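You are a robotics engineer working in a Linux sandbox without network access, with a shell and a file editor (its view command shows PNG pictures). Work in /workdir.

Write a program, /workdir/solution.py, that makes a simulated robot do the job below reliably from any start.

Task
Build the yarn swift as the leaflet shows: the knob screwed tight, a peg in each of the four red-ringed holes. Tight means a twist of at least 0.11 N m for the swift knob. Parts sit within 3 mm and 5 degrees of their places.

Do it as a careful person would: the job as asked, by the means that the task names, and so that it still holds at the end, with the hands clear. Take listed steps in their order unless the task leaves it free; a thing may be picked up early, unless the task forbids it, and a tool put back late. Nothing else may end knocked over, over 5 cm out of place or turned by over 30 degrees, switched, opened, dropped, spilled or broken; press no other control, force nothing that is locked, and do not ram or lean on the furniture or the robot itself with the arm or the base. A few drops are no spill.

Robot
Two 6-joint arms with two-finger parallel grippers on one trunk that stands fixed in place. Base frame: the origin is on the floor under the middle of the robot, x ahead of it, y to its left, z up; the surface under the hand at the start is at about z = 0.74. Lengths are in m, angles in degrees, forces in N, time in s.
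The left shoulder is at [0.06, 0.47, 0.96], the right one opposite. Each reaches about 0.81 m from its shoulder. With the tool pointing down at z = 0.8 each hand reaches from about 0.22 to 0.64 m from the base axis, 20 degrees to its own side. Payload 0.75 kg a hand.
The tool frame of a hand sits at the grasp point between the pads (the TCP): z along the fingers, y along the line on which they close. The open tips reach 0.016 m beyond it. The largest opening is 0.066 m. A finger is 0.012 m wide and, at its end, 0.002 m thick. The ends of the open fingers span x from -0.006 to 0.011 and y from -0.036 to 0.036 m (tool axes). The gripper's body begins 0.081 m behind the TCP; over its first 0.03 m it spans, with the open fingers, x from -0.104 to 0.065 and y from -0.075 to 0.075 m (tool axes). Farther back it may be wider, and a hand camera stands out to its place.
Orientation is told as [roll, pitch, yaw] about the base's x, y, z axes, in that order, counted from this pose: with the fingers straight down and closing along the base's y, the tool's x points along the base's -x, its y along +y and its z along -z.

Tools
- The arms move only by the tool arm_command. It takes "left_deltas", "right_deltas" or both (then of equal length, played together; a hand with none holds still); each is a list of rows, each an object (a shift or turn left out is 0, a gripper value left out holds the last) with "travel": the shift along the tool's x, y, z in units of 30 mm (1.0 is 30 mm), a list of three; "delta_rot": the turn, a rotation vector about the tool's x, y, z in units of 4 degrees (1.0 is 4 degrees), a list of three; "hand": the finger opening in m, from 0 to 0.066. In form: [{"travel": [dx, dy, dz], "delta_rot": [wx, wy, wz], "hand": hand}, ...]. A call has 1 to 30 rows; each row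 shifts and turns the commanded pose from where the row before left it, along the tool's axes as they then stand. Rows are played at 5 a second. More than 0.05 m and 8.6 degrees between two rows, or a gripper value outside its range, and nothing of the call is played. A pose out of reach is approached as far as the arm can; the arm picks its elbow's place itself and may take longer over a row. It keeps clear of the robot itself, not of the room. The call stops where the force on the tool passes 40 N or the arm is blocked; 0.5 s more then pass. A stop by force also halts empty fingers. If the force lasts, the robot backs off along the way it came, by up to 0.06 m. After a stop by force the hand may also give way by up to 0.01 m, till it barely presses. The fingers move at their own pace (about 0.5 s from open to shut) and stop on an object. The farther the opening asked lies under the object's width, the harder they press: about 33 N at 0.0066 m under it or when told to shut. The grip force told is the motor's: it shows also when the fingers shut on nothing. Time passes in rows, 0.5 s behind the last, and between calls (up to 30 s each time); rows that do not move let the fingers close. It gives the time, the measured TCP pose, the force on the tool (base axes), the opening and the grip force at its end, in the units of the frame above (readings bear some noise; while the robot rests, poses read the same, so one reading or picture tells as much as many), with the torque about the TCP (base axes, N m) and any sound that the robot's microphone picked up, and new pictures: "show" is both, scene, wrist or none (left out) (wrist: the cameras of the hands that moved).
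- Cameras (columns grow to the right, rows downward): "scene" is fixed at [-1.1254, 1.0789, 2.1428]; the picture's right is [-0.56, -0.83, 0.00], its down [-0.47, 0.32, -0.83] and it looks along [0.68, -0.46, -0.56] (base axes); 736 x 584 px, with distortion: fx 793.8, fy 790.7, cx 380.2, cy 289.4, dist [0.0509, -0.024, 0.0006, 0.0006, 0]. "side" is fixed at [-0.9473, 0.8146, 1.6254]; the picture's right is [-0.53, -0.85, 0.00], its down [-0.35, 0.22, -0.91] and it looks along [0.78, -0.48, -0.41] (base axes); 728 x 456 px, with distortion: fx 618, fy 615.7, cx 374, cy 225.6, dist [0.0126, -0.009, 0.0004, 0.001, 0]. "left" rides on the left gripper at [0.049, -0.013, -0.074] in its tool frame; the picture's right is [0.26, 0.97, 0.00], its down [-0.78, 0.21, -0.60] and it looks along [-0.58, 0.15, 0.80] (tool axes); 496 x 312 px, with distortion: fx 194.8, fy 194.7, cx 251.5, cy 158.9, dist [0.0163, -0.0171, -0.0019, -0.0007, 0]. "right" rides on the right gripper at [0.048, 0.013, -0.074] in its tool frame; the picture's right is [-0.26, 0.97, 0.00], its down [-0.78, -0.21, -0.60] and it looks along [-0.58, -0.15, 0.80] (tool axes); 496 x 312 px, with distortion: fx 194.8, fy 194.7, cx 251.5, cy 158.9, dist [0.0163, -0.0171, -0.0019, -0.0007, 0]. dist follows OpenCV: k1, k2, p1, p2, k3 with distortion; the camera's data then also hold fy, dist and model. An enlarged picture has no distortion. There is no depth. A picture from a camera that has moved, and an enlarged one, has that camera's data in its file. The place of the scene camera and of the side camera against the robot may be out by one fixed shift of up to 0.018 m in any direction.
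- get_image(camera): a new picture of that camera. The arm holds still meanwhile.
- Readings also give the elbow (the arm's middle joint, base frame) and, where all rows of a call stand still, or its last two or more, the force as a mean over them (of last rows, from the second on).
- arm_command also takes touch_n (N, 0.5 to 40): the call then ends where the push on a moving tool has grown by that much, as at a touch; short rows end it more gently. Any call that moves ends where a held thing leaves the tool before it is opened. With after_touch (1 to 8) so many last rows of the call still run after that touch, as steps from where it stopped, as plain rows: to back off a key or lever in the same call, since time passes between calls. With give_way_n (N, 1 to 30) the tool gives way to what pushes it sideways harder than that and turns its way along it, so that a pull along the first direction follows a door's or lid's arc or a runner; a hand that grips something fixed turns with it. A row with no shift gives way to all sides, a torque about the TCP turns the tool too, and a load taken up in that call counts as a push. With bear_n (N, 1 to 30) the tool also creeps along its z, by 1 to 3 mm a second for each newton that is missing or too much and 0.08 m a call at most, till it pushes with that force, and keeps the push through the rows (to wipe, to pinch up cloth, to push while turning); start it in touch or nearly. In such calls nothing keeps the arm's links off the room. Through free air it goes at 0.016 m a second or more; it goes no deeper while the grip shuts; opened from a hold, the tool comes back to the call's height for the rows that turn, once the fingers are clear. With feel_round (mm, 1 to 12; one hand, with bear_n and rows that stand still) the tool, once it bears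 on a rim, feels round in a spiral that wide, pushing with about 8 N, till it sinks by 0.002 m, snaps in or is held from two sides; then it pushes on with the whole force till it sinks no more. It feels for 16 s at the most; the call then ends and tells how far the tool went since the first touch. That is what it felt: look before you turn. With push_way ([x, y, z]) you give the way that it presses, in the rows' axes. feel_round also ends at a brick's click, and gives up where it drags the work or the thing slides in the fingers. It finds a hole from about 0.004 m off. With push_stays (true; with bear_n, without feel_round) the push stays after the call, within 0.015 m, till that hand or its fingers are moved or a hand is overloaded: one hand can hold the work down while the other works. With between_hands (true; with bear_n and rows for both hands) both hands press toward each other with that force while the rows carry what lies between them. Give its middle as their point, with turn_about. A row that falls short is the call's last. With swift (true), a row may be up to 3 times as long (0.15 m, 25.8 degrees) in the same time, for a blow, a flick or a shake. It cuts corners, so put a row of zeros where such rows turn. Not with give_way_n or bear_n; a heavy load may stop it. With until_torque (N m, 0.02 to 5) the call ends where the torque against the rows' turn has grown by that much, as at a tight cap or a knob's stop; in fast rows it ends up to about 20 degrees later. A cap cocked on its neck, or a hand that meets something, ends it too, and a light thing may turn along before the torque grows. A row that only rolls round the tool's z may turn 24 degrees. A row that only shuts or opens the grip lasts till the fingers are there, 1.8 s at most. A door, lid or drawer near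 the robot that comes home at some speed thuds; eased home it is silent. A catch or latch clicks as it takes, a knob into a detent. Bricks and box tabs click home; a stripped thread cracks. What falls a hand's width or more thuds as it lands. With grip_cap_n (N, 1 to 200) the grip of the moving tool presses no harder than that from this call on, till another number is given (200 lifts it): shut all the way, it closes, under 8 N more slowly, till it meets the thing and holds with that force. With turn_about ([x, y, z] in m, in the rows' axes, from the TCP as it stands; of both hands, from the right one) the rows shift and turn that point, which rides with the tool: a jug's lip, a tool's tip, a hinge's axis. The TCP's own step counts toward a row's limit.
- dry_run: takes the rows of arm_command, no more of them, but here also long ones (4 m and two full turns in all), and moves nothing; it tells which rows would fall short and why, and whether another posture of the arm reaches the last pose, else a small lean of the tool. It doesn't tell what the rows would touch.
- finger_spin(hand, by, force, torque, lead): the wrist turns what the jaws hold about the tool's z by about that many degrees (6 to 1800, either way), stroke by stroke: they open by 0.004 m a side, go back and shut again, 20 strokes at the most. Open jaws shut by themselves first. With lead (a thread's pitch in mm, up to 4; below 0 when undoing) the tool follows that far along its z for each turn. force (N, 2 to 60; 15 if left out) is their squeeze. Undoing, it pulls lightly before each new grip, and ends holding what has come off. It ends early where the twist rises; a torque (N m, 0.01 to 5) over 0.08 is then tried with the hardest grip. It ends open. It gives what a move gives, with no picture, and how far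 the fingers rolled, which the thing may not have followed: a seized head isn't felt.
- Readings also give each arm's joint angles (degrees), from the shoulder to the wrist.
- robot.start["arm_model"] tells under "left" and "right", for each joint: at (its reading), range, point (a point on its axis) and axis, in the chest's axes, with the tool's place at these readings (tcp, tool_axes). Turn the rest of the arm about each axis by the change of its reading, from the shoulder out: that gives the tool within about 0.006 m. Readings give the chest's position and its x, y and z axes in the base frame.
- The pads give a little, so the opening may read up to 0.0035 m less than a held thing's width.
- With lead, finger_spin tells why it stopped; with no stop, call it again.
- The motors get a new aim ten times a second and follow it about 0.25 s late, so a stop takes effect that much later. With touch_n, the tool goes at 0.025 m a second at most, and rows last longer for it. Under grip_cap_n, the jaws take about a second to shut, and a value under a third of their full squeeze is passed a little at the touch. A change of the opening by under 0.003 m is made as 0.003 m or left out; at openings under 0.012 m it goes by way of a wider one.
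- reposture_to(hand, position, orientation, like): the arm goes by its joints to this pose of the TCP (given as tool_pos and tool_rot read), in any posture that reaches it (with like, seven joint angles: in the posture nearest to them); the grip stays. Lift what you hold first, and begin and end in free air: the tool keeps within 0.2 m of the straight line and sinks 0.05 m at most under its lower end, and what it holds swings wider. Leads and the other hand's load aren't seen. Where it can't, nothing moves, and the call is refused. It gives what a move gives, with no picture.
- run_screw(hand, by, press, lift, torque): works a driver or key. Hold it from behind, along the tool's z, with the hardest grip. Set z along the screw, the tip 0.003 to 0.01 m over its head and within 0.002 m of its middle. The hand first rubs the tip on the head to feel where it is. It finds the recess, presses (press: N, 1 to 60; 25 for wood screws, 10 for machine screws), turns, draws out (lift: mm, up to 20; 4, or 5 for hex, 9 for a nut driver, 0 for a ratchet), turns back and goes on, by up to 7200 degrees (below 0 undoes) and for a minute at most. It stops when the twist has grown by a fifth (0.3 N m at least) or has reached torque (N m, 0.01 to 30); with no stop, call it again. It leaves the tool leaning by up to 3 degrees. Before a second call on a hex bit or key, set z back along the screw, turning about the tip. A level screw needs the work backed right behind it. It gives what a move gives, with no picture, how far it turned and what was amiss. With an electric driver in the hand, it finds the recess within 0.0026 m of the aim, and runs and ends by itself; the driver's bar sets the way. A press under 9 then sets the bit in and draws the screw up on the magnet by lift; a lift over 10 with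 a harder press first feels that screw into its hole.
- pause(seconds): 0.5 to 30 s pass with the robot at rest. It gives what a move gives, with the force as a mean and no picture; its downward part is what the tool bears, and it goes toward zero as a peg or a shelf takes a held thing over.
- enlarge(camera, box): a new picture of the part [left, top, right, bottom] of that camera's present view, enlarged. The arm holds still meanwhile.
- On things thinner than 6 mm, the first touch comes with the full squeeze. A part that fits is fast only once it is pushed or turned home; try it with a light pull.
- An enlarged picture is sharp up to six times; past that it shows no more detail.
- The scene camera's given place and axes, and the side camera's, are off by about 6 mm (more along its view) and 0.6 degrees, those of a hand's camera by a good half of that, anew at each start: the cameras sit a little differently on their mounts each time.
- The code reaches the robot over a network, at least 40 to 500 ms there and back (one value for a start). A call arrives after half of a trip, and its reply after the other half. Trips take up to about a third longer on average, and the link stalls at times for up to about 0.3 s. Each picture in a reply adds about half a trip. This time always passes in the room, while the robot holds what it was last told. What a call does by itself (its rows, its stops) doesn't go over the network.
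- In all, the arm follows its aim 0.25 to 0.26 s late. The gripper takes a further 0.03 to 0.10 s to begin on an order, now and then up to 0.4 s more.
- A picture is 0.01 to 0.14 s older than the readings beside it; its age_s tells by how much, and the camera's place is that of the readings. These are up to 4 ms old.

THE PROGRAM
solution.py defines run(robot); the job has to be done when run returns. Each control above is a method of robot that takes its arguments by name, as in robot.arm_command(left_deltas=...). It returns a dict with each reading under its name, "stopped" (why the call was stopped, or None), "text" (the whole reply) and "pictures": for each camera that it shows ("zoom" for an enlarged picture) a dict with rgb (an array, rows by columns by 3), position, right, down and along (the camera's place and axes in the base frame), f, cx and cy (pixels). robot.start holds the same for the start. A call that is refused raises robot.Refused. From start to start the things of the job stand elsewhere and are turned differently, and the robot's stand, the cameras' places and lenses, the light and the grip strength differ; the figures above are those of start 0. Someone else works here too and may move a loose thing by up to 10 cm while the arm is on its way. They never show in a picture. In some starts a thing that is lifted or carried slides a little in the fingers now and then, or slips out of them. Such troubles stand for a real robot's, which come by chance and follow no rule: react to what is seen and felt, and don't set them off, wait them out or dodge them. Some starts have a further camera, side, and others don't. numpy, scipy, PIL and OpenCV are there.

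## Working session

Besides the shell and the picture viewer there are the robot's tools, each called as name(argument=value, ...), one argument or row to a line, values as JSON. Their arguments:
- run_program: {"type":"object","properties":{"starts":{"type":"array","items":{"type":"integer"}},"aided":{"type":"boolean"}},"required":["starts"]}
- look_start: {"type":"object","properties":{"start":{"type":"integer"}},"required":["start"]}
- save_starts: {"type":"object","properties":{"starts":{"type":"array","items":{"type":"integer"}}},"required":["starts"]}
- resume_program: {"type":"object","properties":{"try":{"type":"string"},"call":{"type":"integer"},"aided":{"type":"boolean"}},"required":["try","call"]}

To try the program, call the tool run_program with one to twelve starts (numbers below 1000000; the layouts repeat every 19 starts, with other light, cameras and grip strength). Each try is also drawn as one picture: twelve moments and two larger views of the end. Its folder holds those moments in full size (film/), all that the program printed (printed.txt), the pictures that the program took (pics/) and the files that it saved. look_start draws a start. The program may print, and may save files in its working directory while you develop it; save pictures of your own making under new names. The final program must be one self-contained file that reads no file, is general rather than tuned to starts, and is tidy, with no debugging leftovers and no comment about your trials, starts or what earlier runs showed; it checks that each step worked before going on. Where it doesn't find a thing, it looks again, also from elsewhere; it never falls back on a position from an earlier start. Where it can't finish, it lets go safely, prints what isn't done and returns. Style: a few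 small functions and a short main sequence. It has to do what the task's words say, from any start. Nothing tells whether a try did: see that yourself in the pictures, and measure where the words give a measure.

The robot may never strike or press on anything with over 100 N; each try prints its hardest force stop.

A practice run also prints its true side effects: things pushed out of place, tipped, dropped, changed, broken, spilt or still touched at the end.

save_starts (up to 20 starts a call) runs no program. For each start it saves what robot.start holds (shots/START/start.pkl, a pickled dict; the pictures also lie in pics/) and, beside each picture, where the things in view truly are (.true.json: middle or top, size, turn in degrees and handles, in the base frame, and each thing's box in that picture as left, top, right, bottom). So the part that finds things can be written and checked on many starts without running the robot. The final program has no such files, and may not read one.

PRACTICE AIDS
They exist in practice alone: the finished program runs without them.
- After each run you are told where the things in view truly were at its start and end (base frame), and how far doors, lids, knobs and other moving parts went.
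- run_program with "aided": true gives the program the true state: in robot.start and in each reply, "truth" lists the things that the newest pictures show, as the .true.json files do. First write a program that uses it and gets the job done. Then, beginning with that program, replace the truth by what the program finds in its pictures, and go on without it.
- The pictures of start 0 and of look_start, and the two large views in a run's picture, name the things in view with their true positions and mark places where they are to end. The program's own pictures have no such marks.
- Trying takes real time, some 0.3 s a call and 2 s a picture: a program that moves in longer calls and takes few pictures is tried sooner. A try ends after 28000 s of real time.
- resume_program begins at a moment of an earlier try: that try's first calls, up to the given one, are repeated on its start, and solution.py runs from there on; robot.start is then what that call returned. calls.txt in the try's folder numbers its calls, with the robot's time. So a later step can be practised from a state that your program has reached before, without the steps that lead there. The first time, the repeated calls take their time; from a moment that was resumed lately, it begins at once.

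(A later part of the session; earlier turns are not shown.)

run_program(
  starts=[23,25,26,27,28,29,30,31,32,34,35,36],
)

```text
start 23: the program ran to its end; ended at 732 s after 383 calls; force stops 0; side effects: none; picture: runs/021_start23/film.png
truly, at the start (base frame, m): swift foot middle [0.53, 0.079, 0.775], turned 148.0 degrees; bearing collar middle [0.58, -0.159, 0.75], turned 157.0 degrees; pale swift arm middle [0.595, 0.382, 0.754], turned -1.0 degrees; dark swift arm middle [0.596, 0.448, 0.754], turned -1.0 degrees; yarn peg middle [0.425, -0.327, 0.803], turned -91.0 degrees; yarn peg middle [0.485, -0.329, 0.803], turned -91.0 degrees; yarn peg middle [0.545, -0.33, 0.803], turned -91.0 degrees; yarn peg middle [0.605, -0.331, 0.803], turned -91.0 degrees; swift knob middle [0.559, -0.239, 0.757], turned 164.0 degrees; peg tray middle [0.516, -0.294, 0.752], turned -91.0 degrees
truly, at the end (base frame, m): swift foot middle [0.416, -0.031, 0.775], turned 145.0 degrees; bearing collar middle [0.416, -0.031, 0.772], turned 139.0 degrees; pale swift arm middle [0.415, -0.031, 0.79], turned -92.0 degrees; dark swift arm middle [0.594, 0.447, 0.754], turned 0.0 degrees; yarn peg middle [0.425, -0.327, 0.803], turned -91.0 degrees; yarn peg middle [0.485, -0.329, 0.803], turned -91.0 degrees; yarn peg middle [0.545, -0.33, 0.803], turned -91.0 degrees; yarn peg middle [0.605, -0.331, 0.803], turned -91.0 degrees; swift knob middle [0.559, -0.239, 0.757], turned 164.0 degrees; long tray middle [0.596, 0.415, 0.745], turned -91.0 degrees; peg tray middle [0.516, -0.294, 0.752], turned -91.0 degrees
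Trouble: the dark arm does not go onto the spindle.
Trouble: the pale arm is not where it was.
Trouble: the pale arm is not where it was.
Trouble: the pale arm is not where it was.
Not done: dark arm, joint, knob, peg 1, peg 2, peg 3, peg 4

start 25: the program ran to its end; ended at 1247 s after 783 calls; force stops 0; side effects: none; picture: runs/021_start25/film.png
truly, at the start (base frame, m): swift foot middle [0.515, 0.048, 0.775], turned -54.0 degrees; bearing collar middle [0.515, -0.204, 0.75], turned 86.0 degrees; pale swift arm middle [0.582, 0.36, 0.754], turned -6.0 degrees; dark swift arm middle [0.588, 0.426, 0.754], turned -6.0 degrees; yarn peg middle [0.441, -0.391, 0.803], turned -84.0 degrees; yarn peg middle [0.5, -0.385, 0.803], turned -84.0 degrees; yarn peg middle [0.56, -0.378, 0.803], turned -84.0 degrees; yarn peg middle [0.62, -0.371, 0.803], turned -84.0 degrees; swift knob middle [0.484, -0.289, 0.757], turned 35.0 degrees; peg tray middle [0.526, -0.346, 0.752], turned -84.0 degrees
truly, at the end (base frame, m): swift foot middle [0.417, -0.027, 0.775], turned -53.0 degrees; bearing collar middle [0.417, -0.027, 0.772], turned -149.0 degrees; pale swift arm middle [0.417, -0.027, 0.79], turned 36.0 degrees; dark swift arm middle [0.417, -0.027, 0.79], turned -53.0 degrees; yarn peg middle [0.508, -0.146, 0.837], turned -9.0 degrees; yarn peg middle [0.537, 0.062, 0.837], turned 72.0 degrees; yarn peg middle [0.325, 0.092, 0.837], turned 161.0 degrees; yarn peg middle [0.295, -0.115, 0.837], turned -155.0 degrees; swift knob middle [0.417, -0.027, 0.811], turned -17.0 degrees; pink napkin middle [0.455, 0.731, 0.76], its own corners [[0.452, 0.719, 0.74], [0.441, 0.678, 0.741], [0.515, 0.674, 0.741], [0.478, 0.806, 0.741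]], 20% lying open; peg tray middle [0.528, -0.346, 0.752], turned -83.0 degrees; long tray middle [0.585, 0.393, 0.745], turned -96.0 degrees

start 26: the program ran to its end; ended at 583 s after 293 calls; force stops 0; side effects: none; picture: runs/021_start26/film.png
truly, at the start (base frame, m): swift foot middle [0.349, 0.111, 0.775], turned -53.0 degrees; bearing collar middle [0.394, -0.277, 0.756], turned -44.0 degrees; pale swift arm middle [0.429, 0.39, 0.754], turned 3.0 degrees; dark swift arm middle [0.425, 0.456, 0.754], turned 3.0 degrees; yarn peg middle [0.289, -0.381, 0.803], turned -84.0 degrees; yarn peg middle [0.349, -0.374, 0.803], turned -84.0 degrees; yarn peg middle [0.409, -0.368, 0.803], turned -84.0 degrees; yarn peg middle [0.468, -0.361, 0.803], turned -84.0 degrees; swift knob middle [0.321, -0.16, 0.751], turned 101.0 degrees; peg tray middle [0.375, -0.336, 0.752], turned -84.0 degrees; long tray middle [0.427, 0.423, 0.745], turned -87.0 degrees; leaflet middle [0.756, 0.102, 0.873], turned -86.0 degrees
truly, at the end (base frame, m): swift foot middle [0.413, -0.027, 0.775], turned -34.0 degrees; bearing collar middle [0.413, -0.027, 0.772], turned -72.0 degrees; pale swift arm middle [0.413, -0.027, 0.79], turned -51.0 degrees; dark swift arm middle [0.424, 0.456, 0.754], turned 3.0 degrees; yarn peg middle [0.289, -0.381, 0.803], turned -84.0 degrees; yarn peg middle [0.349, -0.374, 0.803], turned -84.0 degrees; yarn peg middle [0.409, -0.368, 0.803], turned -84.0 degrees; yarn peg middle [0.468, -0.361, 0.803], turned -84.0 degrees; swift knob middle [0.321, -0.16, 0.751], turned 101.0 degrees; long tray middle [0.428, 0.42, 0.745], turned -87.0 degrees; pink napkin middle [0.305, 0.781, 0.76], its own corners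 [[0.302, 0.769, 0.74], [0.291, 0.728, 0.741], [0.365, 0.724, 0.741], [0.328, 0.856, 0.741]], 20% lying open; peg tray middle [0.375, -0.336, 0.752], turned -84.0 degrees; yellow napkin middle [0.495, 0.738, 0.754], its own corners [[0.555, 0.829, 0.752], [0.506, 0.774, 0.741], [0.424, 0.628, 0.742], [0.468, 0.803, 0.741]], 29% lying open
Trouble: the foot is not where it was.
Trouble: the pale arm is not where it was.
Trouble: the pale arm is not where it was.
Trouble: the pale arm is not where it was.
Not done: dark arm, joint, knob, peg 1, peg 2, peg 3, peg 4

start 27: the program ran to its end; ended at 726 s after 415 calls; force stops 0; side effects: none; picture: runs/021_start27/film.png
truly, at the start (base frame, m): swift foot middle [0.383, 0.044, 0.775], turned -79.0 degrees; bearing collar middle [0.432, -0.414, 0.756], turned -145.0 degrees; pale swift arm middle [0.495, 0.274, 0.754], turned 0.0 degrees; dark swift arm middle [0.495, 0.34, 0.754], turned 0.0 degrees; yarn peg middle [0.339, -0.483, 0.803], turned -84.0 degrees; yarn peg middle [0.399, -0.477, 0.803], turned -84.0 degrees; yarn peg middle [0.458, -0.472, 0.803], turned -84.0 degrees; yarn peg middle [0.518, -0.466, 0.803], turned -84.0 degrees; swift knob middle [0.475, -0.304, 0.751], turned -76.0 degrees; peg tray middle [0.425, -0.44, 0.752], turned -84.0 degrees
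truly, at the end (base frame, m): swift foot middle [0.415, -0.022, 0.775], turned -35.0 degrees; bearing collar middle [0.415, -0.022, 0.772], turned -44.0 degrees; pale swift arm middle [0.415, -0.022, 0.79], turned -39.0 degrees; dark swift arm middle [0.452, -0.017, 0.802], turned -132.0 degrees; yarn peg middle [0.339, -0.483, 0.803], turned -84.0 degrees; yarn peg middle [0.399, -0.477, 0.803], turned -84.0 degrees; yarn peg middle [0.458, -0.472, 0.803], turned -84.0 degrees; yarn peg middle [0.518, -0.466, 0.803], turned -84.0 degrees; swift knob middle [0.475, -0.304, 0.751], turned -76.0 degrees; pink napkin middle [0.355, 0.681, 0.76], its own corners [[0.352, 0.669, 0.74], [0.341, 0.628, 0.741], [0.415, 0.624, 0.741], [0.378, 0.756, 0.741]], 20% lying open; peg tray middle [0.425, -0.44, 0.752], turned -84.0 degrees; yellow napkin middle [0.544, 0.638, 0.754], its own corners [[0.605, 0.729, 0.752], [0.556, 0.674, 0.741], [0.474, 0.529, 0.742], [0.518, 0.703, 0.741]], 29% lying open; long tray middle [0.495, 0.307, 0.745], turned -90.0 degrees
Trouble: something is in the way of the fingers.
Trouble: something is in the way of the fingers.
Trouble: something is in the way of the fingers.
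Trouble: the foot is not where it was.
Not done: joint, knob, peg 1, peg 2, peg 3, peg 4

start 28: the program ran to its end; ended at 1499 s after 827 calls; force stops 0; side effects: none; picture: runs/021_start28/film.png
truly, at the start (base frame, m): swift foot middle [0.532, -0.033, 0.775], turned -83.0 degrees; bearing collar middle [0.476, -0.287, 0.75], turned 37.0 degrees; pale swift arm middle [0.582, 0.282, 0.754], turned 10.0 degrees; dark swift arm middle [0.57, 0.347, 0.754], turned 10.0 degrees; yarn peg middle [0.414, -0.436, 0.803], turned -88.0 degrees; yarn peg middle [0.474, -0.434, 0.803], turned -88.0 degrees; yarn peg middle [0.534, -0.432, 0.803], turned -88.0 degrees; yarn peg middle [0.594, -0.43, 0.803], turned -88.0 degrees; swift knob middle [0.572, -0.262, 0.751], turned 175.0 degrees; peg tray middle [0.503, -0.398, 0.752], turned -88.0 degrees; long tray middle [0.576, 0.315, 0.745], turned -80.0 degrees
truly, at the end (base frame, m): swift foot middle [0.425, -0.026, 0.775], turned -136.0 degrees; bearing collar middle [0.425, -0.026, 0.772], turned -51.0 degrees; pale swift arm middle [0.425, -0.026, 0.79], turned 44.0 degrees; dark swift arm middle [0.425, -0.025, 0.79], turned -45.0 degrees; yarn peg middle [0.531, -0.131, 0.837], turned -11.0 degrees; yarn peg middle [0.533, 0.079, 0.837], turned 79.0 degrees; yarn peg middle [0.318, 0.08, 0.837], turned 169.0 degrees; yarn peg middle [0.317, -0.129, 0.837], turned -145.0 degrees; swift knob middle [0.425, -0.026, 0.811], turned 152.0 degrees; pink napkin middle [0.455, 0.681, 0.76], its own corners [[0.452, 0.669, 0.74], [0.441, 0.627, 0.741], [0.515, 0.624, 0.741], [0.478, 0.756, 0.741]], 20% lying open; peg tray middle [0.507, -0.4, 0.752], turned -87.0 degrees; yellow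 napkin middle [0.645, 0.638, 0.754], its own corners [[0.705, 0.728, 0.752], [0.656, 0.674, 0.741], [0.574, 0.528, 0.742], [0.618, 0.703, 0.741]], 29% lying open
Trouble: the sightings of the foot do not agree.

start 29: the program ran to its end; ended at 1347 s after 828 calls; force stops 0; side effects: none; picture: runs/021_start29/film.png
truly, at the start (base frame, m): swift foot middle [0.383, 0.112, 0.775], turned 100.0 degrees; bearing collar middle [0.331, -0.275, 0.756], turned 14.0 degrees; pale swift arm middle [0.434, 0.374, 0.754], turned -8.0 degrees; dark swift arm middle [0.443, 0.439, 0.754], turned -8.0 degrees; yarn peg middle [0.274, -0.366, 0.803], turned -96.0 degrees; yarn peg middle [0.334, -0.371, 0.803], turned -96.0 degrees; yarn peg middle [0.394, -0.377, 0.803], turned -96.0 degrees; yarn peg middle [0.454, -0.383, 0.803], turned -96.0 degrees; swift knob middle [0.341, -0.184, 0.751], turned 42.0 degrees; peg tray middle [0.367, -0.34, 0.752], turned -96.0 degrees
truly, at the end (base frame, m): swift foot middle [0.42, -0.034, 0.775], turned 44.0 degrees; bearing collar middle [0.42, -0.034, 0.772], turned 178.0 degrees; pale swift arm middle [0.419, -0.034, 0.79], turned 132.0 degrees; dark swift arm middle [0.419, -0.034, 0.79], turned 41.0 degrees; yarn peg middle [0.521, -0.145, 0.837], turned -14.0 degrees; yarn peg middle [0.532, 0.066, 0.837], turned 82.0 degrees; yarn peg middle [0.318, 0.077, 0.837], turned 170.0 degrees; yarn peg middle [0.307, -0.133, 0.837], turned -140.0 degrees; swift knob middle [0.42, -0.034, 0.811], turned 41.0 degrees; long tray middle [0.438, 0.406, 0.745], turned -98.0 degrees; peg tray middle [0.374, -0.337, 0.752], turned -95.0 degrees; pink napkin middle [0.305, 0.781, 0.76], its own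 corners [[0.302, 0.769, 0.74], [0.291, 0.728, 0.741], [0.365, 0.724, 0.741], [0.328, 0.856, 0.741]], 20% lying open; yellow napkin middle [0.495, 0.738, 0.754], its own corners [[0.555, 0.829, 0.752], [0.506, 0.774, 0.741], [0.424, 0.628, 0.742], [0.468, 0.803, 0.741]], 29% lying open

start 30: the program ran to its end; ended at 821 s after 388 calls; force stops 0; side effects: none; picture: runs/021_start30/film.png
truly, at the start (base frame, m): swift foot middle [0.439, 0.066, 0.775], turned 76.0 degrees; bearing collar middle [0.335, -0.347, 0.756], turned -47.0 degrees; pale swift arm middle [0.48, 0.311, 0.754], turned 1.0 degrees; dark swift arm middle [0.478, 0.377, 0.754], turned 1.0 degrees; yarn peg middle [0.316, -0.403, 0.803], turned -99.0 degrees; yarn peg middle [0.375, -0.413, 0.803], turned -99.0 degrees; yarn peg middle [0.434, -0.423, 0.803], turned -99.0 degrees; yarn peg middle [0.494, -0.433, 0.803], turned -99.0 degrees; swift knob middle [0.324, -0.211, 0.751], turned 174.0 degrees; peg tray middle [0.411, -0.383, 0.752], turned -99.0 degrees; long tray middle [0.479, 0.344, 0.745], turned -89.0 degrees
truly, at the end (base frame, m): swift foot middle [0.417, -0.027, 0.775], turned 57.0 degrees; bearing collar middle [0.417, -0.027, 0.772], turned 96.0 degrees; pale swift arm middle [0.416, -0.028, 0.79], turned -94.0 degrees; dark swift arm middle [0.478, 0.375, 0.754], turned 2.0 degrees; yarn peg middle [0.316, -0.403, 0.803], turned -99.0 degrees; yarn peg middle [0.375, -0.413, 0.803], turned -99.0 degrees; yarn peg middle [0.434, -0.423, 0.803], turned -99.0 degrees; yarn peg middle [0.494, -0.433, 0.803], turned -99.0 degrees; swift knob middle [0.324, -0.211, 0.751], turned 174.0 degrees; peg tray middle [0.411, -0.383, 0.752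], turned -99.0 degrees; yellow napkin middle [0.545, 0.688, 0.754], its own corners [[0.605, 0.779, 0.752], [0.556, 0.724, 0.741], [0.474, 0.578, 0.742], [0.518, 0.753, 0.741]], 29% lying open; long tray middle [0.479, 0.343, 0.745], turned -89.0 degrees
Trouble: the dark arm does not go onto the spindle.
Trouble: the pale arm is not where it was.
Trouble: the pale arm is not where it was.
Trouble: the pale arm is not where it was.
Not done: dark arm, joint, knob, peg 1, peg 2, peg 3, peg 4

start 31: the program ran to its end; ended at 683 s after 382 calls; force stops 0; side effects: none; picture: runs/021_start31/film.png
truly, at the start (base frame, m): swift foot middle [0.424, -0.012, 0.775], turned -54.0 degrees; bearing collar middle [0.415, -0.248, 0.75], turned -120.0 degrees; pale swift arm middle [0.484, 0.353, 0.754], turned 6.0 degrees; dark swift arm middle [0.478, 0.418, 0.754], turned 6.0 degrees; yarn peg middle [0.32, -0.424, 0.803], turned -94.0 degrees; yarn peg middle [0.379, -0.429, 0.803], turned -94.0 degrees; yarn peg middle [0.439, -0.433, 0.803], turned -94.0 degrees; yarn peg middle [0.499, -0.437, 0.803], turned -94.0 degrees; swift knob middle [0.325, -0.346, 0.757], turned -66.0 degrees; peg tray middle [0.412, -0.396, 0.752], turned -94.0 degrees
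truly, at the end (base frame, m): swift foot middle [0.423, -0.028, 0.775], turned -36.0 degrees; bearing collar middle [0.423, -0.028, 0.772], turned -96.0 degrees; pale swift arm middle [0.423, -0.028, 0.79], turned -62.0 degrees; dark swift arm middle [0.479, 0.415, 0.754], turned 6.0 degrees; yarn peg middle [0.32, -0.424, 0.803], turned -94.0 degrees; yarn peg middle [0.379, -0.429, 0.803], turned -94.0 degrees; yarn peg middle [0.439, -0.433, 0.803], turned -94.0 degrees; yarn peg middle [0.499, -0.437, 0.803], turned -94.0 degrees; swift knob middle [0.325, -0.346, 0.757], turned -66.0 degrees; pink napkin middle [0.355, 0.731, 0.76], its own corners [[0.352, 0.719, 0.74], [0.341, 0.678, 0.741], [0.415, 0.674, 0.741], [0.378, 0.806, 0.741]], 20% lying open; peg tray middle [0.412, -0.396, 0.752], turned -94.0 degrees; long tray middle [0.481, 0.386, 0.745], turned -84.0 degrees; yellow napkin middle [0.544, 0.688, 0.754], its own corners [[0.605, 0.779, 0.752], [0.556, 0.724, 0.741], [0.474, 0.579, 0.742], [0.518, 0.753, 0.741]], 29% lying open
Trouble: the dark arm does not go onto the spindle.
Trouble: the pale arm is not where it was.
Trouble: the pale arm is not where it was.
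Trouble: the pale arm is not where it was.
Not done: dark arm, joint, knob, peg 1, peg 2, peg 3, peg 4

start 32: the program ran to its end; ended at 1613 s after 922 calls; force stops 0; side effects: none; picture: runs/021_start32/film.png
truly, at the start (base frame, m): swift foot middle [0.387, 0.078, 0.775], turned 104.0 degrees; bearing collar middle [0.29, -0.231, 0.75], turned 61.0 degrees; pale swift arm middle [0.445, 0.336, 0.754], turned 4.0 degrees; dark swift arm middle [0.441, 0.402, 0.754], turned 4.0 degrees; yarn peg middle [0.287, -0.44, 0.803], turned -84.0 degrees; yarn peg middle [0.347, -0.433, 0.803], turned -84.0 degrees; yarn peg middle [0.406, -0.427, 0.803], turned -84.0 degrees; yarn peg middle [0.466, -0.421, 0.803], turned -84.0 degrees; swift knob middle [0.39, -0.223, 0.751], turned 71.0 degrees; peg tray middle [0.373, -0.395, 0.752], turned -84.0 degrees; leaflet middle [0.763, -0.062, 0.873], turned -108.0 degrees
truly, at the end (base frame, m): swift foot middle [0.41, -0.025, 0.775], turned 134.0 degrees; bearing collar middle [0.41, -0.024, 0.772], turned -99.0 degrees; pale swift arm middle [0.41, -0.024, 0.79], turned 44.0 degrees; dark swift arm middle [0.41, -0.024, 0.79], turned -45.0 degrees; yarn peg middle [0.516, -0.13, 0.837], turned -11.0 degrees; yarn peg middle [0.517, 0.081, 0.837], turned 78.0 degrees; yarn peg middle [0.303, 0.082, 0.837], turned 173.0 degrees; yarn peg middle [0.302, -0.129, 0.837], turned -102.0 degrees; swift knob middle [0.41, -0.025, 0.811], turned 77.0 degrees; pink napkin middle [0.305, 0.731, 0.76], its own corners [[0.302, 0.719, 0.74], [0.291, 0.678, 0.741], [0.365, 0.674, 0.741], [0.328, 0.806, 0.741]], 20% lying open; peg tray middle [0.385, -0.395, 0.752], turned -84.0 degrees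; long tray middle [0.443, 0.369, 0.745], turned -86.0 degrees; yellow napkin middle [0.494, 0.688, 0.754], its own corners [[0.555, 0.779, 0.752], [0.506, 0.724, 0.741], [0.424, 0.579, 0.742], [0.468, 0.753, 0.741]], 29% lying open
Trouble: the sightings of the foot do not agree.
Trouble: the fingers have missed.

start 34: the program ran to its end; ended at 785 s after 461 calls; force stops 0; side effects: none; picture: runs/021_start34/film.png
truly, at the start (base frame, m): swift foot middle [0.521, 0.031, 0.775], turned 170.0 degrees; bearing collar middle [0.394, -0.243, 0.75], turned 74.0 degrees; pale swift arm middle [0.521, 0.35, 0.754], turned -3.0 degrees; dark swift arm middle [0.524, 0.416, 0.754], turned -3.0 degrees; yarn peg middle [0.372, -0.432, 0.803], turned -90.0 degrees; yarn peg middle [0.432, -0.431, 0.803], turned -90.0 degrees; yarn peg middle [0.492, -0.431, 0.803], turned -90.0 degrees; yarn peg middle [0.552, -0.431, 0.803], turned -90.0 degrees; swift knob middle [0.452, -0.251, 0.751], turned 66.0 degrees; peg tray middle [0.461, -0.396, 0.752], turned -90.0 degrees; long tray middle [0.522, 0.383, 0.745], turned -93.0 degrees
truly, at the end (base frame, m): swift foot middle [0.415, -0.03, 0.775], turned 143.0 degrees; bearing collar middle [0.415, -0.03, 0.772], turned 87.0 degrees; pale swift arm middle [0.415, -0.03, 0.79], turned -89.0 degrees; dark swift arm middle [0.521, 0.415, 0.754], turned -2.0 degrees; yarn peg middle [0.372, -0.432, 0.803], turned -90.0 degrees; yarn peg middle [0.432, -0.431, 0.803], turned -90.0 degrees; yarn peg middle [0.492, -0.431, 0.803], turned -90.0 degrees; yarn peg middle [0.552, -0.431, 0.803], turned -90.0 degrees; swift knob middle [0.452, -0.251, 0.751], turned 66.0 degrees; peg tray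 middle [0.461, -0.396, 0.752], turned -90.0 degrees; long tray middle [0.522, 0.383, 0.745], turned -93.0 degrees; yellow napkin middle [0.595, 0.688, 0.754], its own corners [[0.655, 0.779, 0.752], [0.606, 0.724, 0.741], [0.524, 0.578, 0.742], [0.568, 0.753, 0.741]], 29% lying open
Trouble: the dark arm does not go onto the spindle.
Trouble: the pale arm is not where it was.
Trouble: the pale arm is not where it was.
Trouble: the pale arm is not where it was.
Not done: dark arm, joint, knob, peg 1, peg 2, peg 3, peg 4

start 35: the program ran to its end; ended at 1552 s after 858 calls; force stops 0; side effects: none; picture: runs/021_start35/film.png
truly, at the start (base frame, m): swift foot middle [0.49, 0.005, 0.775], turned 92.0 degrees; bearing collar middle [0.481, -0.321, 0.756], turned 113.0 degrees; pale swift arm middle [0.55, 0.309, 0.754], turned 5.0 degrees; dark swift arm middle [0.544, 0.374, 0.754], turned 5.0 degrees; yarn peg middle [0.395, -0.412, 0.803], turned -93.0 degrees; yarn peg middle [0.455, -0.415, 0.803], turned -93.0 degrees; yarn peg middle [0.515, -0.418, 0.803], turned -93.0 degrees; yarn peg middle [0.575, -0.42, 0.803], turned -93.0 degrees; swift knob middle [0.368, -0.222, 0.751], turned -80.0 degrees; peg tray middle [0.486, -0.381, 0.752], turned -93.0 degrees
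truly, at the end (base frame, m): swift foot middle [0.419, -0.026, 0.775], turned 32.0 degrees; bearing collar middle [0.42, -0.026, 0.772], turned -175.0 degrees; pale swift arm middle [0.419, -0.026, 0.79], turned 33.0 degrees; dark swift arm middle [0.419, -0.026, 0.79], turned -57.0 degrees; yarn peg middle [0.5, -0.152, 0.837], turned -24.0 degrees; yarn peg middle [0.545, 0.056, 0.837], turned 68.0 degrees; yarn peg middle [0.339, 0.101, 0.837], turned 161.0 degrees; yarn peg middle [0.294, -0.108, 0.837], turned -144.0 degrees; swift knob middle [0.419, -0.026, 0.811], turned -84.0 degrees; pink napkin middle [0.405, 0.731, 0.76], its own corners [[0.402, 0.719, 0.74], [0.391, 0.677, 0.741], [0.465, 0.674, 0.741], [0.428, 0.806, 0.741]], 20% lying open; peg tray middle [0.49, -0.381, 0.752], turned -92.0 degrees; yellow napkin middle [0.595, 0.688, 0.754], its own corners [[0.655, 0.779, 0.752], [0.606, 0.724, 0.741], [0.524, 0.578, 0.742], [0.568, 0.753, 0.741]], 29% lying open; long tray middle [0.547, 0.342, 0.745], turned -85.0 degrees
Trouble: the peg does not stand in its hole.
Trouble: the peg is not where it was.

start 36: the program ran to its end; ended at 812 s after 427 calls; force stops 0; side effects: none; picture: runs/021_start36/film.png
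truly, at the start (base frame, m): swift foot middle [0.467, -0.004, 0.775], turned 86.0 degrees; bearing collar middle [0.446, -0.324, 0.756], turned 29.0 degrees; pale swift arm middle [0.497, 0.375, 0.754], turned 10.0 degrees; dark swift arm middle [0.486, 0.44, 0.754], turned 10.0 degrees; yarn peg middle [0.33, -0.389, 0.803], turned -81.0 degrees; yarn peg middle [0.389, -0.379, 0.803], turned -81.0 degrees; yarn peg middle [0.449, -0.369, 0.803], turned -81.0 degrees; yarn peg middle [0.508, -0.359, 0.803], turned -81.0 degrees; swift knob middle [0.303, -0.317, 0.757], turned 26.0 degrees; peg tray middle [0.413, -0.339, 0.752], turned -81.0 degrees
truly, at the end (base frame, m): swift foot middle [0.414, -0.024, 0.775], turned 56.0 degrees; bearing collar middle [0.414, -0.024, 0.772], turned 152.0 degrees; pale swift arm middle [0.413, -0.024, 0.79], turned -94.0 degrees; dark swift arm middle [0.486, 0.441, 0.754], turned 10.0 degrees; yarn peg middle [0.33, -0.389, 0.803], turned -81.0 degrees; yarn peg middle [0.389, -0.379, 0.803], turned -81.0 degrees; yarn peg middle [0.449, -0.369, 0.803], turned -81.0 degrees; yarn peg middle [0.508, -0.359, 0.803], turned -81.0 degrees; swift knob middle [0.303, -0.317, 0.757], turned 26.0 degrees; pink napkin middle [0.355, 0.781, 0.76], its own corners [[0.352, 0.769, 0.74], [0.341, 0.728, 0.741], [0.415, 0.724, 0.741], [0.378, 0.856, 0.741]], 20% lying open; peg tray middle [0.413, -0.339, 0.752], turned -81.0 degrees; long tray middle [0.492, 0.408, 0.745], turned -80.0 degrees; yellow napkin middle [0.545, 0.738, 0.754], its own corners [[0.605, 0.829, 0.752], [0.556, 0.774, 0.741], [0.474, 0.628, 0.742], [0.518, 0.803, 0.741]], 29% lying open
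Trouble: the dark arm does not go onto the spindle.
Trouble: the pale arm is not where it was.
Trouble: the pale arm is not where it was.
Trouble: the pale arm is not where it was.
Not done: dark arm, joint, knob, peg 1, peg 2, peg 3, peg 4
```

```bash
cd /workdir; awk '/== dark arm/,/TROUBLE/' runs/021_start23/log.txt | cut -c1-200 | head -48
```

```text
== dark arm 394.0 265.6 561
   l 14 398.8 at [378.4   1.7 917.9] yaw -54.3 tilt [-3.8  4.9] lag [ -3.    1.8 -23.7] [-0.2 -2.2 -0.3  0.1 -0.3 -0.2] F [0.0, 0.2, -3.6] open 0.0655  
lying pale arm 0.65 0.65 [422.  -34.9 782. ] yaw -11.1 tilt [ 0.1 -0. ]
foot at 0.91 0.9 [422.2 -34.6 740. ] yaw -34.3 tilt [ 0. -0.] [ 1.  -0.2  0. ]
   l 26 407.0 at [ 489.4  396.  1012.6] yaw -104.7 tilt [ 0.7 -0.3] lag [-2.7  0.3 -6.9] [-0.1 -0.  -1.3  0.2  0.6 -0.4] F [-6.8, 1.0, -2.2] open 0.0655  
find dark arm 0.67 [602. 444. 744.] yaw -0.0 tilt [0. 0.]
   l 19 414.7 at [586.7 436.4 854.2] yaw -2.9 tilt [ 1.1 -0.1] lag [-4.5 -0.4 -8. ] [-0.1 -0.4 -0.9  0.1  0.2  0. ] F [-10.0, 1.3, -0.9] open 0.0655  
lying dark arm 0.56 0.81 [602.7 446.5 745.7] yaw -0.2 tilt [-0.1 -0. ]
   l 14 419.3 at [575.  446.7 821.1] yaw 0.0 tilt [-16.2  -0.1] lag [-2.7  0.1 -4.1] [-0.1 -0.3 -0.3  0.3  0.  -0.5] F [1.2, -0.4, 3.0] open 0.0437  
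lying dark arm 0.56 0.87 [600.8 446.2 747.2] yaw -0.2 tilt [-0.1  0. ]
   l 1 421.3 at [576.3 445.9 811.2] yaw -0.2 tilt [-16.3   0.1] lag [-2.1 -0.4 -3.3] [-0.1 -0.3 -0.   0.1 -0.3 -0.3] F [0.9, -1.2, 2.1] open 0.0437  
   l 1 422.7 at [575.6 445.7 802.1] yaw -0.3 tilt [-16.2   0.1] lag [-2.5 -0.9 -4.3] [-0.1 -0.5  0.1  0.  -0.6 -0.2] F [1.6, 0.8, 2.8] open 0.0437  
   l 1 424.0 at [575.7 446.3 796.9] yaw -0.1 tilt [-16.6  -0. ] lag [-2.6 -0.7 -3.6] [-0.2 -0.3 -0.   0.3 -0.4 -0.5] F [1.0, -0.5, 2.4] open 0.0437  
   l 1 425.4 at [575.8 445.7 791.5] yaw -0.4 tilt [-16.7   0.2] lag [-2.6 -1.3 -4.4] [-0.2 -0.4 -0.1 -0.  -0.2 -0. ] F [0.8, 0.1, 2.6] open 0.0437  
   l 1 426.7 at [575.7 445.6 788.2] yaw -0.5 tilt [-16.6   0.2] lag [-2.7 -1.8 -4.5] [-0.2 -0.4 -0.  -0.1 -0.3  0.2] F [-0.2, -0.1, 2.0] open 0.0437  
   l 1 428.1 at [576.  446.2 787.1] yaw -0.0 tilt [-17.1   0.1] lag [-2.5 -1.7 -3.2] [-0.2 -0.2 -0.3  0.1  0.1 -0.3] F [2.2, -0.4, 2.8] open 0.0437  
   l 1 429.4 at [575.  446.9 783.7] yaw -0.0 tilt [-17.   0.] lag [-3.3 -1.1 -4.5] [-0.2 -0.2 -0.6  0.1  0.5 -0.4] F [-0.9, 0.1, 1.7] open 0.0437  
   l 1 430.8 at [573.5 446.7 779.3] yaw -0.1 tilt [-16.5   0.1] lag [-5.3 -0.8 -6.9] [-0.1 -0.3 -0.9  0.   0.5 -0.2] F [-4.6, 0.7, 1.7] open 0.0437  
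   l 1 432.1 at [575.4 446.7 779.1] yaw -0.2 tilt [-16.5   0.1] lag [-5.4 -0.4 -7.1] [-0.1 -0.4 -0.8 -0.1  0.3 -0.1] F [-7.0, 0.5, 1.6] open 0.0437  
   l 1 433.4 at [575.  447.  776.5] yaw -0.2 tilt [-16.2   0.1] lag [-6.1  0.2 -7.7] [ 0.  -0.5 -0.6 -0.2 -0.1  0. ] F [-5.5, 0.1, 1.0] open 0.0437  
   l 1 434.8 at [574.7 446.6 774.6] yaw -0.2 tilt [-16.1   0.1] lag [-6.4 -0.2 -7.6] [-0.  -0.5 -0.6 -0.1 -0.3 -0.1] F [-5.6, -0.1, 2.5] open 0.0437  
   l 1 436.1 at [575.  446.7 772.4] yaw -0.1 tilt [-16.2   0. ] lag [-6.1 -0.1 -7.8] [-0.  -0.5 -0.6 -0.1 -0.1 -0.1] F [-3.3, 1.3, 3.2] open 0.0437  
   l 1 437.5 at [575.4 446.8 770.5] yaw -0.1 tilt [-16.3   0. ] lag [-5.7  0.  -7.6] [-0.  -0.5 -0.6 -0.  -0.  -0.1] F [-4.6, -0.3, 2.1] open 0.0437  
   l 1 438.8 at [575.4 446.8 769.1] yaw -0.1 tilt [-16.2   0. ] lag [-5.7  0.  -7. ] [-0.  -0.5 -0.5 -0.  -0.3 -0.2] F [-3.5, 0.9, 2.1] open 0.0437  
   l 1 440.2 at [575.6 447.  767.3] yaw -0.2 tilt [-16.3   0.1] lag [-5.5  0.1 -6.9] [ 0.  -0.5 -0.5 -0.2 -0.1  0.2] F [-3.7, -0.7, 1.7] open 0.0437  
   l 0 441.6 at [575.7 447.1 767.2] yaw -0.2 tilt [-16.3   0.1] lag [-5.4  0.2 -7. ] [ 0.  -0.5 -0.5 -0.2 -0.1  0.2] F [-2.4, 0.1, 3.3] open 0.0274  
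   l 1 443.0 at [577.8 446.4 768.8] yaw -0.2 tilt [-16.5   0.2] lag [ -8.8  -0.2 -19.7] [-0.1 -1.9 -0.4 -0.   0.1 -0. ] F [5.9, -0.2, -3.3] open 0.0274  
   l 6 445.4 at [576.4 446.6 797.6] yaw -0.5 tilt [-15.9   0.4] lag [-10.1   0.1 -25.9] [ 0.1 -2.5 -0.7 -0.5  0.2  0.8] F [0.0, 0.3, -6.1] open 0.0274  
held dark arm 0.53 0.86 [0.06 0.25 0.15] [-0.03 -0.18 -0.12] [-18.5   0.3  26.2]
   l 56 459.3 at [422.1  -6.3 849.3] yaw -100.9 tilt [ 3.8 14.8] lag [ -4.6   3.6 -10.6] [-0.2 -0.2 -1.6  0.2  0.5 -0.2] F [-5.2, 5.5, -0.5] open 0.0274  
   l 1 460.7 at [423.7  -7.6 844.1] yaw -100.9 tilt [ 3.6 15. ] lag [-3.   2.2 -7.8] [-0.1 -0.3 -0.8  0.2  0.2 -0.3] F [-0.1, 0.6, 1.4] open 0.0274  
held dark arm 0.54 0.88 [-0.4   0.17 -3.6 ] [-0.01  2.57  0.15] [-17.1   0.4  29.6]
foot at 0.35 0.23 [421.7 -34.1 740. ] yaw -34.2 tilt [-0.  0.] [-0.5  0.5  0. ]
   l 1 462.8 at [426.1  -8.3 843.5] yaw -101.2 tilt [ 3.7 16.1] lag [-2.6  2.9 -7.9] [-0.1 -0.4 -0.5  0.4 -0.2 -0.1] F [1.0, -1.0, 1.5] open 0.0274  
   l 1 464.1 at [426.   -9.  837.3] yaw -101.1 tilt [ 3.7 17. ] lag [-2.9  2.7 -8.1] [-0.1 -0.5 -0.5  0.3 -0.1 -0.1] F [1.6, -2.1, 1.0] open 0.0274  
   l 1 465.6 at [426.8  -9.1 832.6] yaw -101.2 tilt [ 3.5 17.5] lag [-2.4  2.6 -8.5] [-0.1 -0.5 -0.5  0.4 -0.  -0. ] F [1.9, -1.8, 0.8] open 0.0274  
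   l 1 466.9 at [425.8  -8.4 828.3] yaw -101.3 tilt [ 3.7 17.7] lag [-3.   3.1 -9.8] [-0.1 -0.6 -0.6  0.4 -0.   0. ] F [2.1, -2.2, 1.1] open 0.0274  
   l 1 468.2 at [425.9  -8.7 827.2] yaw -101.2 tilt [ 3.6 17.8] lag [-3.3  3.1 -8.8] [-0.2 -0.5 -0.6  0.6 -0.2 -0.1] F [-0.6, 1.9, 0.8] open 0.0274  
   l 1 469.6 at [426.8  -8.9 825.5] yaw -100.9 tilt [ 3.4 18.1] lag [-2.7  3.  -8.3] [-0.2 -0.4 -0.7  0.6  0.1 -0.3] F [0.9, -1.5, 0.0] open 0.0274  
   l 1 470.9 at [426.5  -8.4 823.3] yaw -101.1 tilt [ 3.8 18.3] lag [-2.6  3.3 -8.6] [-0.  -0.5 -0.6  0.2 -0.1 -0. ] F [-1.5, 1.6, 0.1] open 0.0274  
   l 1 472.3 at [426.4  -8.1 821.2] yaw -101.0 tilt [ 3.9 18.2] lag [-2.6  3.8 -8.6] [ 0.  -0.5 -0.5  0.2 -0.3 -0.2] F [-1.8, 1.6, 0.3] open 0.0274  
   l 1 473.6 at [427.6  -8.6 820.8] yaw -100.8 tilt [ 3.5 18.5] lag [-1.4  4.  -9.1] [ 0.1 -0.4 -0.8  0.1  0.3 -0.1] F [2.1, -1.6, 0.3] open 0.0274  
   l 1 475.0 at [427.1  -8.9 819.9] yaw -100.9 tilt [ 3.5 18.5] lag [ -0.7   3.7 -10. ] [ 0.1 -0.6 -0.7  0.1  0.4 -0.1] F [2.2, -0.9, 0.1] open 0.0274  
   l 1 476.3 at [427.1  -8.9 819.5] yaw -100.8 tilt [ 3.5 18.5] lag [-0.7  3.7 -8.4] [ 0.2 -0.4 -0.7  0.   0.3 -0.2] F [4.5, -3.4, 7.1] open 0.0274  
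   l 24 482.3 at [425.9  -7.6 819.6] yaw -101.2 tilt [ 3.7 18.6] lag [-1.3  4.7 -8.3] [ 0.3 -0.2 -1.1 -0.2  0.4  0.4] F [-6.1, 7.4, 1.0] open 0.0274  
   l 1 483.6 at [426.   -7.8 819.6] yaw -101.2 tilt [ 3.7 18.6] lag [-1.2  4.5 -6.3] [ 0.3 -0.1 -0.9 -0.2  0.1  0.3] F [-7.1, 8.7, 3.3] open 0.0274  
   l 1 484.9 at [426.2  -8.  819.5] yaw -101.2 tilt [ 3.6 18.7] lag [-0.9  4.4 -4.4] [ 0.3  0.1 -0.9 -0.2  0.   0.3] F [-1.5, 1.9, 6.2] open 0.0274  
   l 24 490.9 at [426.4  -9.1 819.5] yaw -101.0 tilt [ 3.4 18.9] lag [-0.8  3.7 -4.4] [ 0.2  0.1 -1.  -0.2  0.3  0.1] F [-5.9, 6.9, 3.6] open 0.0274  
```

```bash
cd /workdir && for s in 25 28 29 32 35; do echo "#### $s"; grep -E "^(SEAT|PRESS|SQUARE|TROUBLE|CAL|stands|creep|==)" runs/021_start$s/log.txt | cut -c1-130 | awk '/^creep/{c=c" "$2; next} /^==/{printf "%s", (c?"creep" c "\n":""); c=""; next} {print}'; done
```

```text
#### 25
CAL left [517.1  49.8 740. ] yaw 36.0 tilt [0. 0.] [ 0.6  -0.2   0.34 -1.68 -0.55  2.62] [  2.9  -1.  -10.8] 5.4 9
CAL right [414.1 -31.4 740. ] yaw 55.8 tilt [0. 0.] [-0.88 -0.32  0.21  2.45  1.17  1.8 ] [ 0.3  2.5 -4.1] 31.5 9
SEAT collar nudge 0 left -0.3 0.4 off [-1.    0.34] F 4.4
SEAT pale arm nudge 0 left 0.3 0.6 off [-0.66 -0.43] F 2.6
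SEAT dark arm nudge 0 left -0.5 -0.4 off [-1.09 -2.1 ] F 0.0
PRESS 0.2 5.8
PRESS 0.5 5.8
SEAT knob nudge 0 left 6.1 6.8 off [ 0.61 -0.24] F 7.8
creep 0.11 0.07 0.14 0.17 0.19 0.11 0.38
SEAT peg 0 left 0.5 off [-4.42  0.66] F 5.0 [ 290.9 -111.8  797.6] yaw 34.8 tilt [0. 0.]
stands 0.86 0.81 [ 289.3 -109.2  784.7] yaw 34.8 tilt [-0.3 -0. ]
SEAT peg 0 left -0.7 off [-1.39 -0.24] F 1.8 [ 291.1 -112.7  797.5] yaw 35.3 tilt [0. 0.]
stands 0.86 0.51 [ 282.7 -113.4  784.6] yaw 35.3 tilt [0.1 0.8]
SEAT peg 0 left -0.0 off [-2.21  0.36] F 2.6 [ 291.3 -114.2  797.5] yaw 35.9 tilt [0. 0.]
stands 0.86 0.81 [ 290.4 -111.7  784.2] yaw 35.9 tilt [0.  0.2]
SEAT peg 0 left -1.5 off [-2.21  0.35] F 2.3 [ 291.6 -112.8  797.4] yaw 35.6 tilt [0. 0.]
stands 0.86 0.65 [ 286.8 -109.7  783.8] yaw 35.6 tilt [-0.9 -0.5]
#### 28
CAL left [564.8  46.  740. ] yaw 19.8 tilt [0. 0.] [ 1.29 -3.59  7.83 -3.36 -3.52 14.37] [ 6.   3.7 -3.5] 330.4 7
TROUBLE the sightings of the foot do not agree 47.2
CAL left [577.9  23.7 740. ] yaw 6.7 tilt [0. 0.] [-0.71 -0.07  0.27  2.    0.83 -1.91] [ 0.4 -0.9  1.5] 5.6 9
CAL right [426.  -24.8 740. ] yaw 55.8 tilt [0. 0.] [ 0.32 -0.    0.05 -0.91 -0.34  1.27] [ 2.1 -1.9  2.4] 24.1 9
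SEAT collar nudge 0 left -0.5 -0.3 off [-1.92  0.45] F 1.5
SEAT pale arm nudge 0 left 0.1 0.2 off [-0.26 -0.91] F 1.6
SEAT dark arm nudge 0 left -0.9 -0.3 off [-1.03 -2.62] F 0.7
PRESS -1.0 8.4
PRESS -1.0 6.7
SEAT knob nudge 0 left 6.1 6.2 off [1.75 0.64] F 8.2
creep 0.27
SEAT peg 0 left 0.2 off [-1.41 -0.02] F -1.0 [ 315.  -127.1  797.7] yaw 44.0 tilt [0. 0.]
stands 0.79 0.88 [ 316.9 -130.2  784.7] yaw 44.0 tilt [-0.3  0. ]
SEAT peg 0 left 0.3 off [-1.41 -0.03] F 2.8 [ 314.5 -126.8  797.7] yaw 43.7 tilt [0. 0.]
stands 0.81 0.6 [ 309.  -124.9  782.8] yaw 43.7 tilt [-0.2 -1.1]
SEAT peg 0 left -0.7 off [-2.14  0.64] F 3.1 [ 315.3 -128.1  797.7] yaw 42.9 tilt [0. 0.]
stands 0.84 0.62 [ 314.2 -127.2  781. ] yaw 42.9 tilt [-1.1 -0.4]
SEAT peg 0 left -0.4 off [-1.41 -0.05] F 0.3 [ 316.5 -127.1  797.6] yaw 43.2 tilt [0. 0.]
stands 0.81 0.56 [ 308.2 -128.7  785. ] yaw 43.2 tilt [-0.2  0.3]
#### 29
CAL left [377.9 113.9 740. ] yaw 9.6 tilt [0. 0.] [ 1.68  0.53 -0.34 -4.66  1.18 -4.14] [-0.5 -3.8  5. ] 11.7 9
CAL right [428.7 -28.5 740. ] yaw 53.7 tilt [0. 0.] [-1.11 -0.15 -0.24  3.1   1.23 -1.21] [-0.5  1.2 -0.9] 7.4 9
SEAT collar nudge 0 left 0.1 0.1 off [-1.23 -0.32] F 2.0
SEAT pale arm nudge 0 left -0.4 -0.1 off [-1.46 -1.45] F 5.7
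SEAT dark arm nudge 0 left -0.2 3.2 off [-0.22 -0.87] F 3.9
PRESS -0.4 6.3
PRESS -0.6 10.3
SEAT knob nudge 0 left 5.9 5.3 off [0.05 0.37] F 5.6
creep 0.11 0.15 0.19 0.19 0.2 0.24
SEAT peg 0 left 0.1 off [-2.17  0.56] F 2.8 [ 306.6 -132.6  797.3] yaw 41.0 tilt [0. 0.]
stands 0.87 0.63 [ 303.7 -134.9  783.3] yaw 41.0 tilt [1.3 1. ]
SEAT peg 0 left -0.9 off [-2.15  0.61] F 2.5 [ 305.8 -133.9  797.4] yaw 42.6 tilt [0. 0.]
stands 0.9 0.86 [ 303.5 -134.2  784.2] yaw 42.6 tilt [0.9 0.9]
SEAT peg 0 left 0.2 off [-1.41 -0.01] F 3.4 [ 310.  -137.3  797.3] yaw 44.7 tilt [0. 0.]
stands 0.87 0.61 [ 307.3 -138.3  783.4] yaw 44.7 tilt [1.4 1.1]
SEAT peg 0 left -0.4 off [-1.41 -0.12] F 3.2 [ 305.4 -132.   797.3] yaw 40.3 tilt [0. 0.]
stands 0.88 0.88 [ 304.7 -132.1  784.1] yaw 40.3 tilt [-0.3  0.1]
#### 32
CAL left [340.1  76.8 740. ] yaw 14.0 tilt [0. 0.] [ 0.    0.29  0.33 -0.01 -1.18  2.15] [-20.  -29.3 -35.2] 47.8 3
TROUBLE the sightings of the foot do not agree 44.6
CAL left [335.6  15.9 740. ] yaw 18.3 tilt [0. 0.] [-1.09 -0.36  0.69  3.1  -0.95 -0.33] [ 1.2 -0.1 -5.5] 56.2 9
CAL right [413.4 -26.6 740. ] yaw 52.9 tilt [0. 0.] [-0.69 -0.14  0.02  1.94  0.17  1.26] [-0.9 -1.8  7.3] 18.9 9
SEAT collar nudge 0 left -0.4 -0.3 off [-0.1  0.5] F 3.7
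SEAT pale arm nudge 0 left -0.4 0.1 off [-1.47  1.55] F 3.9
SEAT dark arm nudge 0 left 14.8 15.1 off [-0.8   0.87] F 6.0
SEAT dark arm nudge -0.0015 left -1.6 0.7 off [-4.02 -2.19] F 0.0
PRESS -1.1 6.0
PRESS -1.0 10.1
SEAT knob nudge 0 left 5.7 5.8 off [-1.3   0.64] F 5.7
creep 0.23
SEAT peg 0 left -0.5 off [-3.56  0.54] F 5.6 [ 301.  -125.1  797.8] yaw 42.7 tilt [0. 0.]
stands 0.88 0.79 [ 299.2 -124.   785.4] yaw 42.7 tilt [-0.1 -0. ]
SEAT peg 0 left -0.3 off [-0.73  0.68] F 3.3 [ 301.4 -126.4  797.7] yaw 43.1 tilt [0. 0.]
stands 0.82 0.54 [ 301.2 -117.5  784.2] yaw 43.1 tilt [2.2 0.3]
SEAT peg 0 left -0.3 off [-1.41 -0.02] F 3.0 [ 302.4 -128.2  797.8] yaw 43.8 tilt [0. 0.]
stands 0.88 0.6 [ 300.8 -128.2  781.8] yaw 43.8 tilt [-1.3 -0.5]
TROUBLE the fingers have missed 1476.9
SEAT peg 0 left 0.3 off [-1.41 -0.02] F 2.4 [ 302.5 -126.6  797.8] yaw 44.5 tilt [0. 0.]
stands 0.83 0.53 [ 298.6 -122.2  785.4] yaw 44.5 tilt [ 1.9 -0.4]
#### 35
CAL left [492.5   4.5 740. ] yaw 2.0 tilt [0. 0.] [ 0.04 -0.34  0.46 -0.1  -0.85 -2.26] [ 2.9 -1.7  9.2] 4.3 9
CAL right [425.7 -23.6 740. ] yaw 56.1 tilt [0. 0.] [-1.56 -0.51  0.35  4.36 -1.06 -1.72] [ 0.9 -1.9  4.7] 26.3 9
SEAT collar nudge 0 left -1.0 -0.8 off [0.05 0.24] F 2.5
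SEAT pale arm nudge 0 left 0.0 0.4 off [-1.36  1.46] F 3.0
SEAT dark arm nudge 0 left -1.1 0.1 off [-1.05 -1.15] F 1.2
PRESS 0.2 6.2
PRESS 0.4 8.3
SEAT knob nudge 0 left 5.6 6.0 off [-1.52  0.05] F 5.8
creep 0.16 0.13 0.16 0.21
SEAT peg 0 left -0.4 off [-1.37 -0.33] F -1.2 [294.  -97.1 797.8] yaw 31.3 tilt [0. 0.]
stands 0.86 0.85 [ 295.5 -101.6  784.7] yaw 31.3 tilt [-0.7 -0.1]
SEAT peg 0 left -0.8 off [-2.23  0.21] F 2.6 [294.5 -98.8 797.8] yaw 31.7 tilt [0. 0.]
stands 0.87 0.46 [293.7 -91.5 784.9] yaw 31.6 tilt [2.4 0.6]
TROUBLE the peg does not stand in its hole 1181.4
stands 0.84 0.72 [ 291.5 -101.2  784.4] yaw 31.0 tilt [0.8 1.2]
SEAT peg 0 left 0.3 off [0.22 2.23] F -1.1 [ 295.8 -102.4  797.8] yaw 32.1 tilt [0. 0.]
stands 0.91 0.85 [ 297.6 -104.7  784.3] yaw 32.1 tilt [-0.4 -0. ]
TROUBLE the peg is not where it was 1423.5
SEAT peg 0 left -0.4 off [-0.85  0.52] F -0.4 [ 296.2 -100.6  797.9] yaw 31.5 tilt [0. 0.]
stands 0.87 0.56 [ 289.8 -101.7  784.6] yaw 31.5 tilt [-0.8 -0.1]
```

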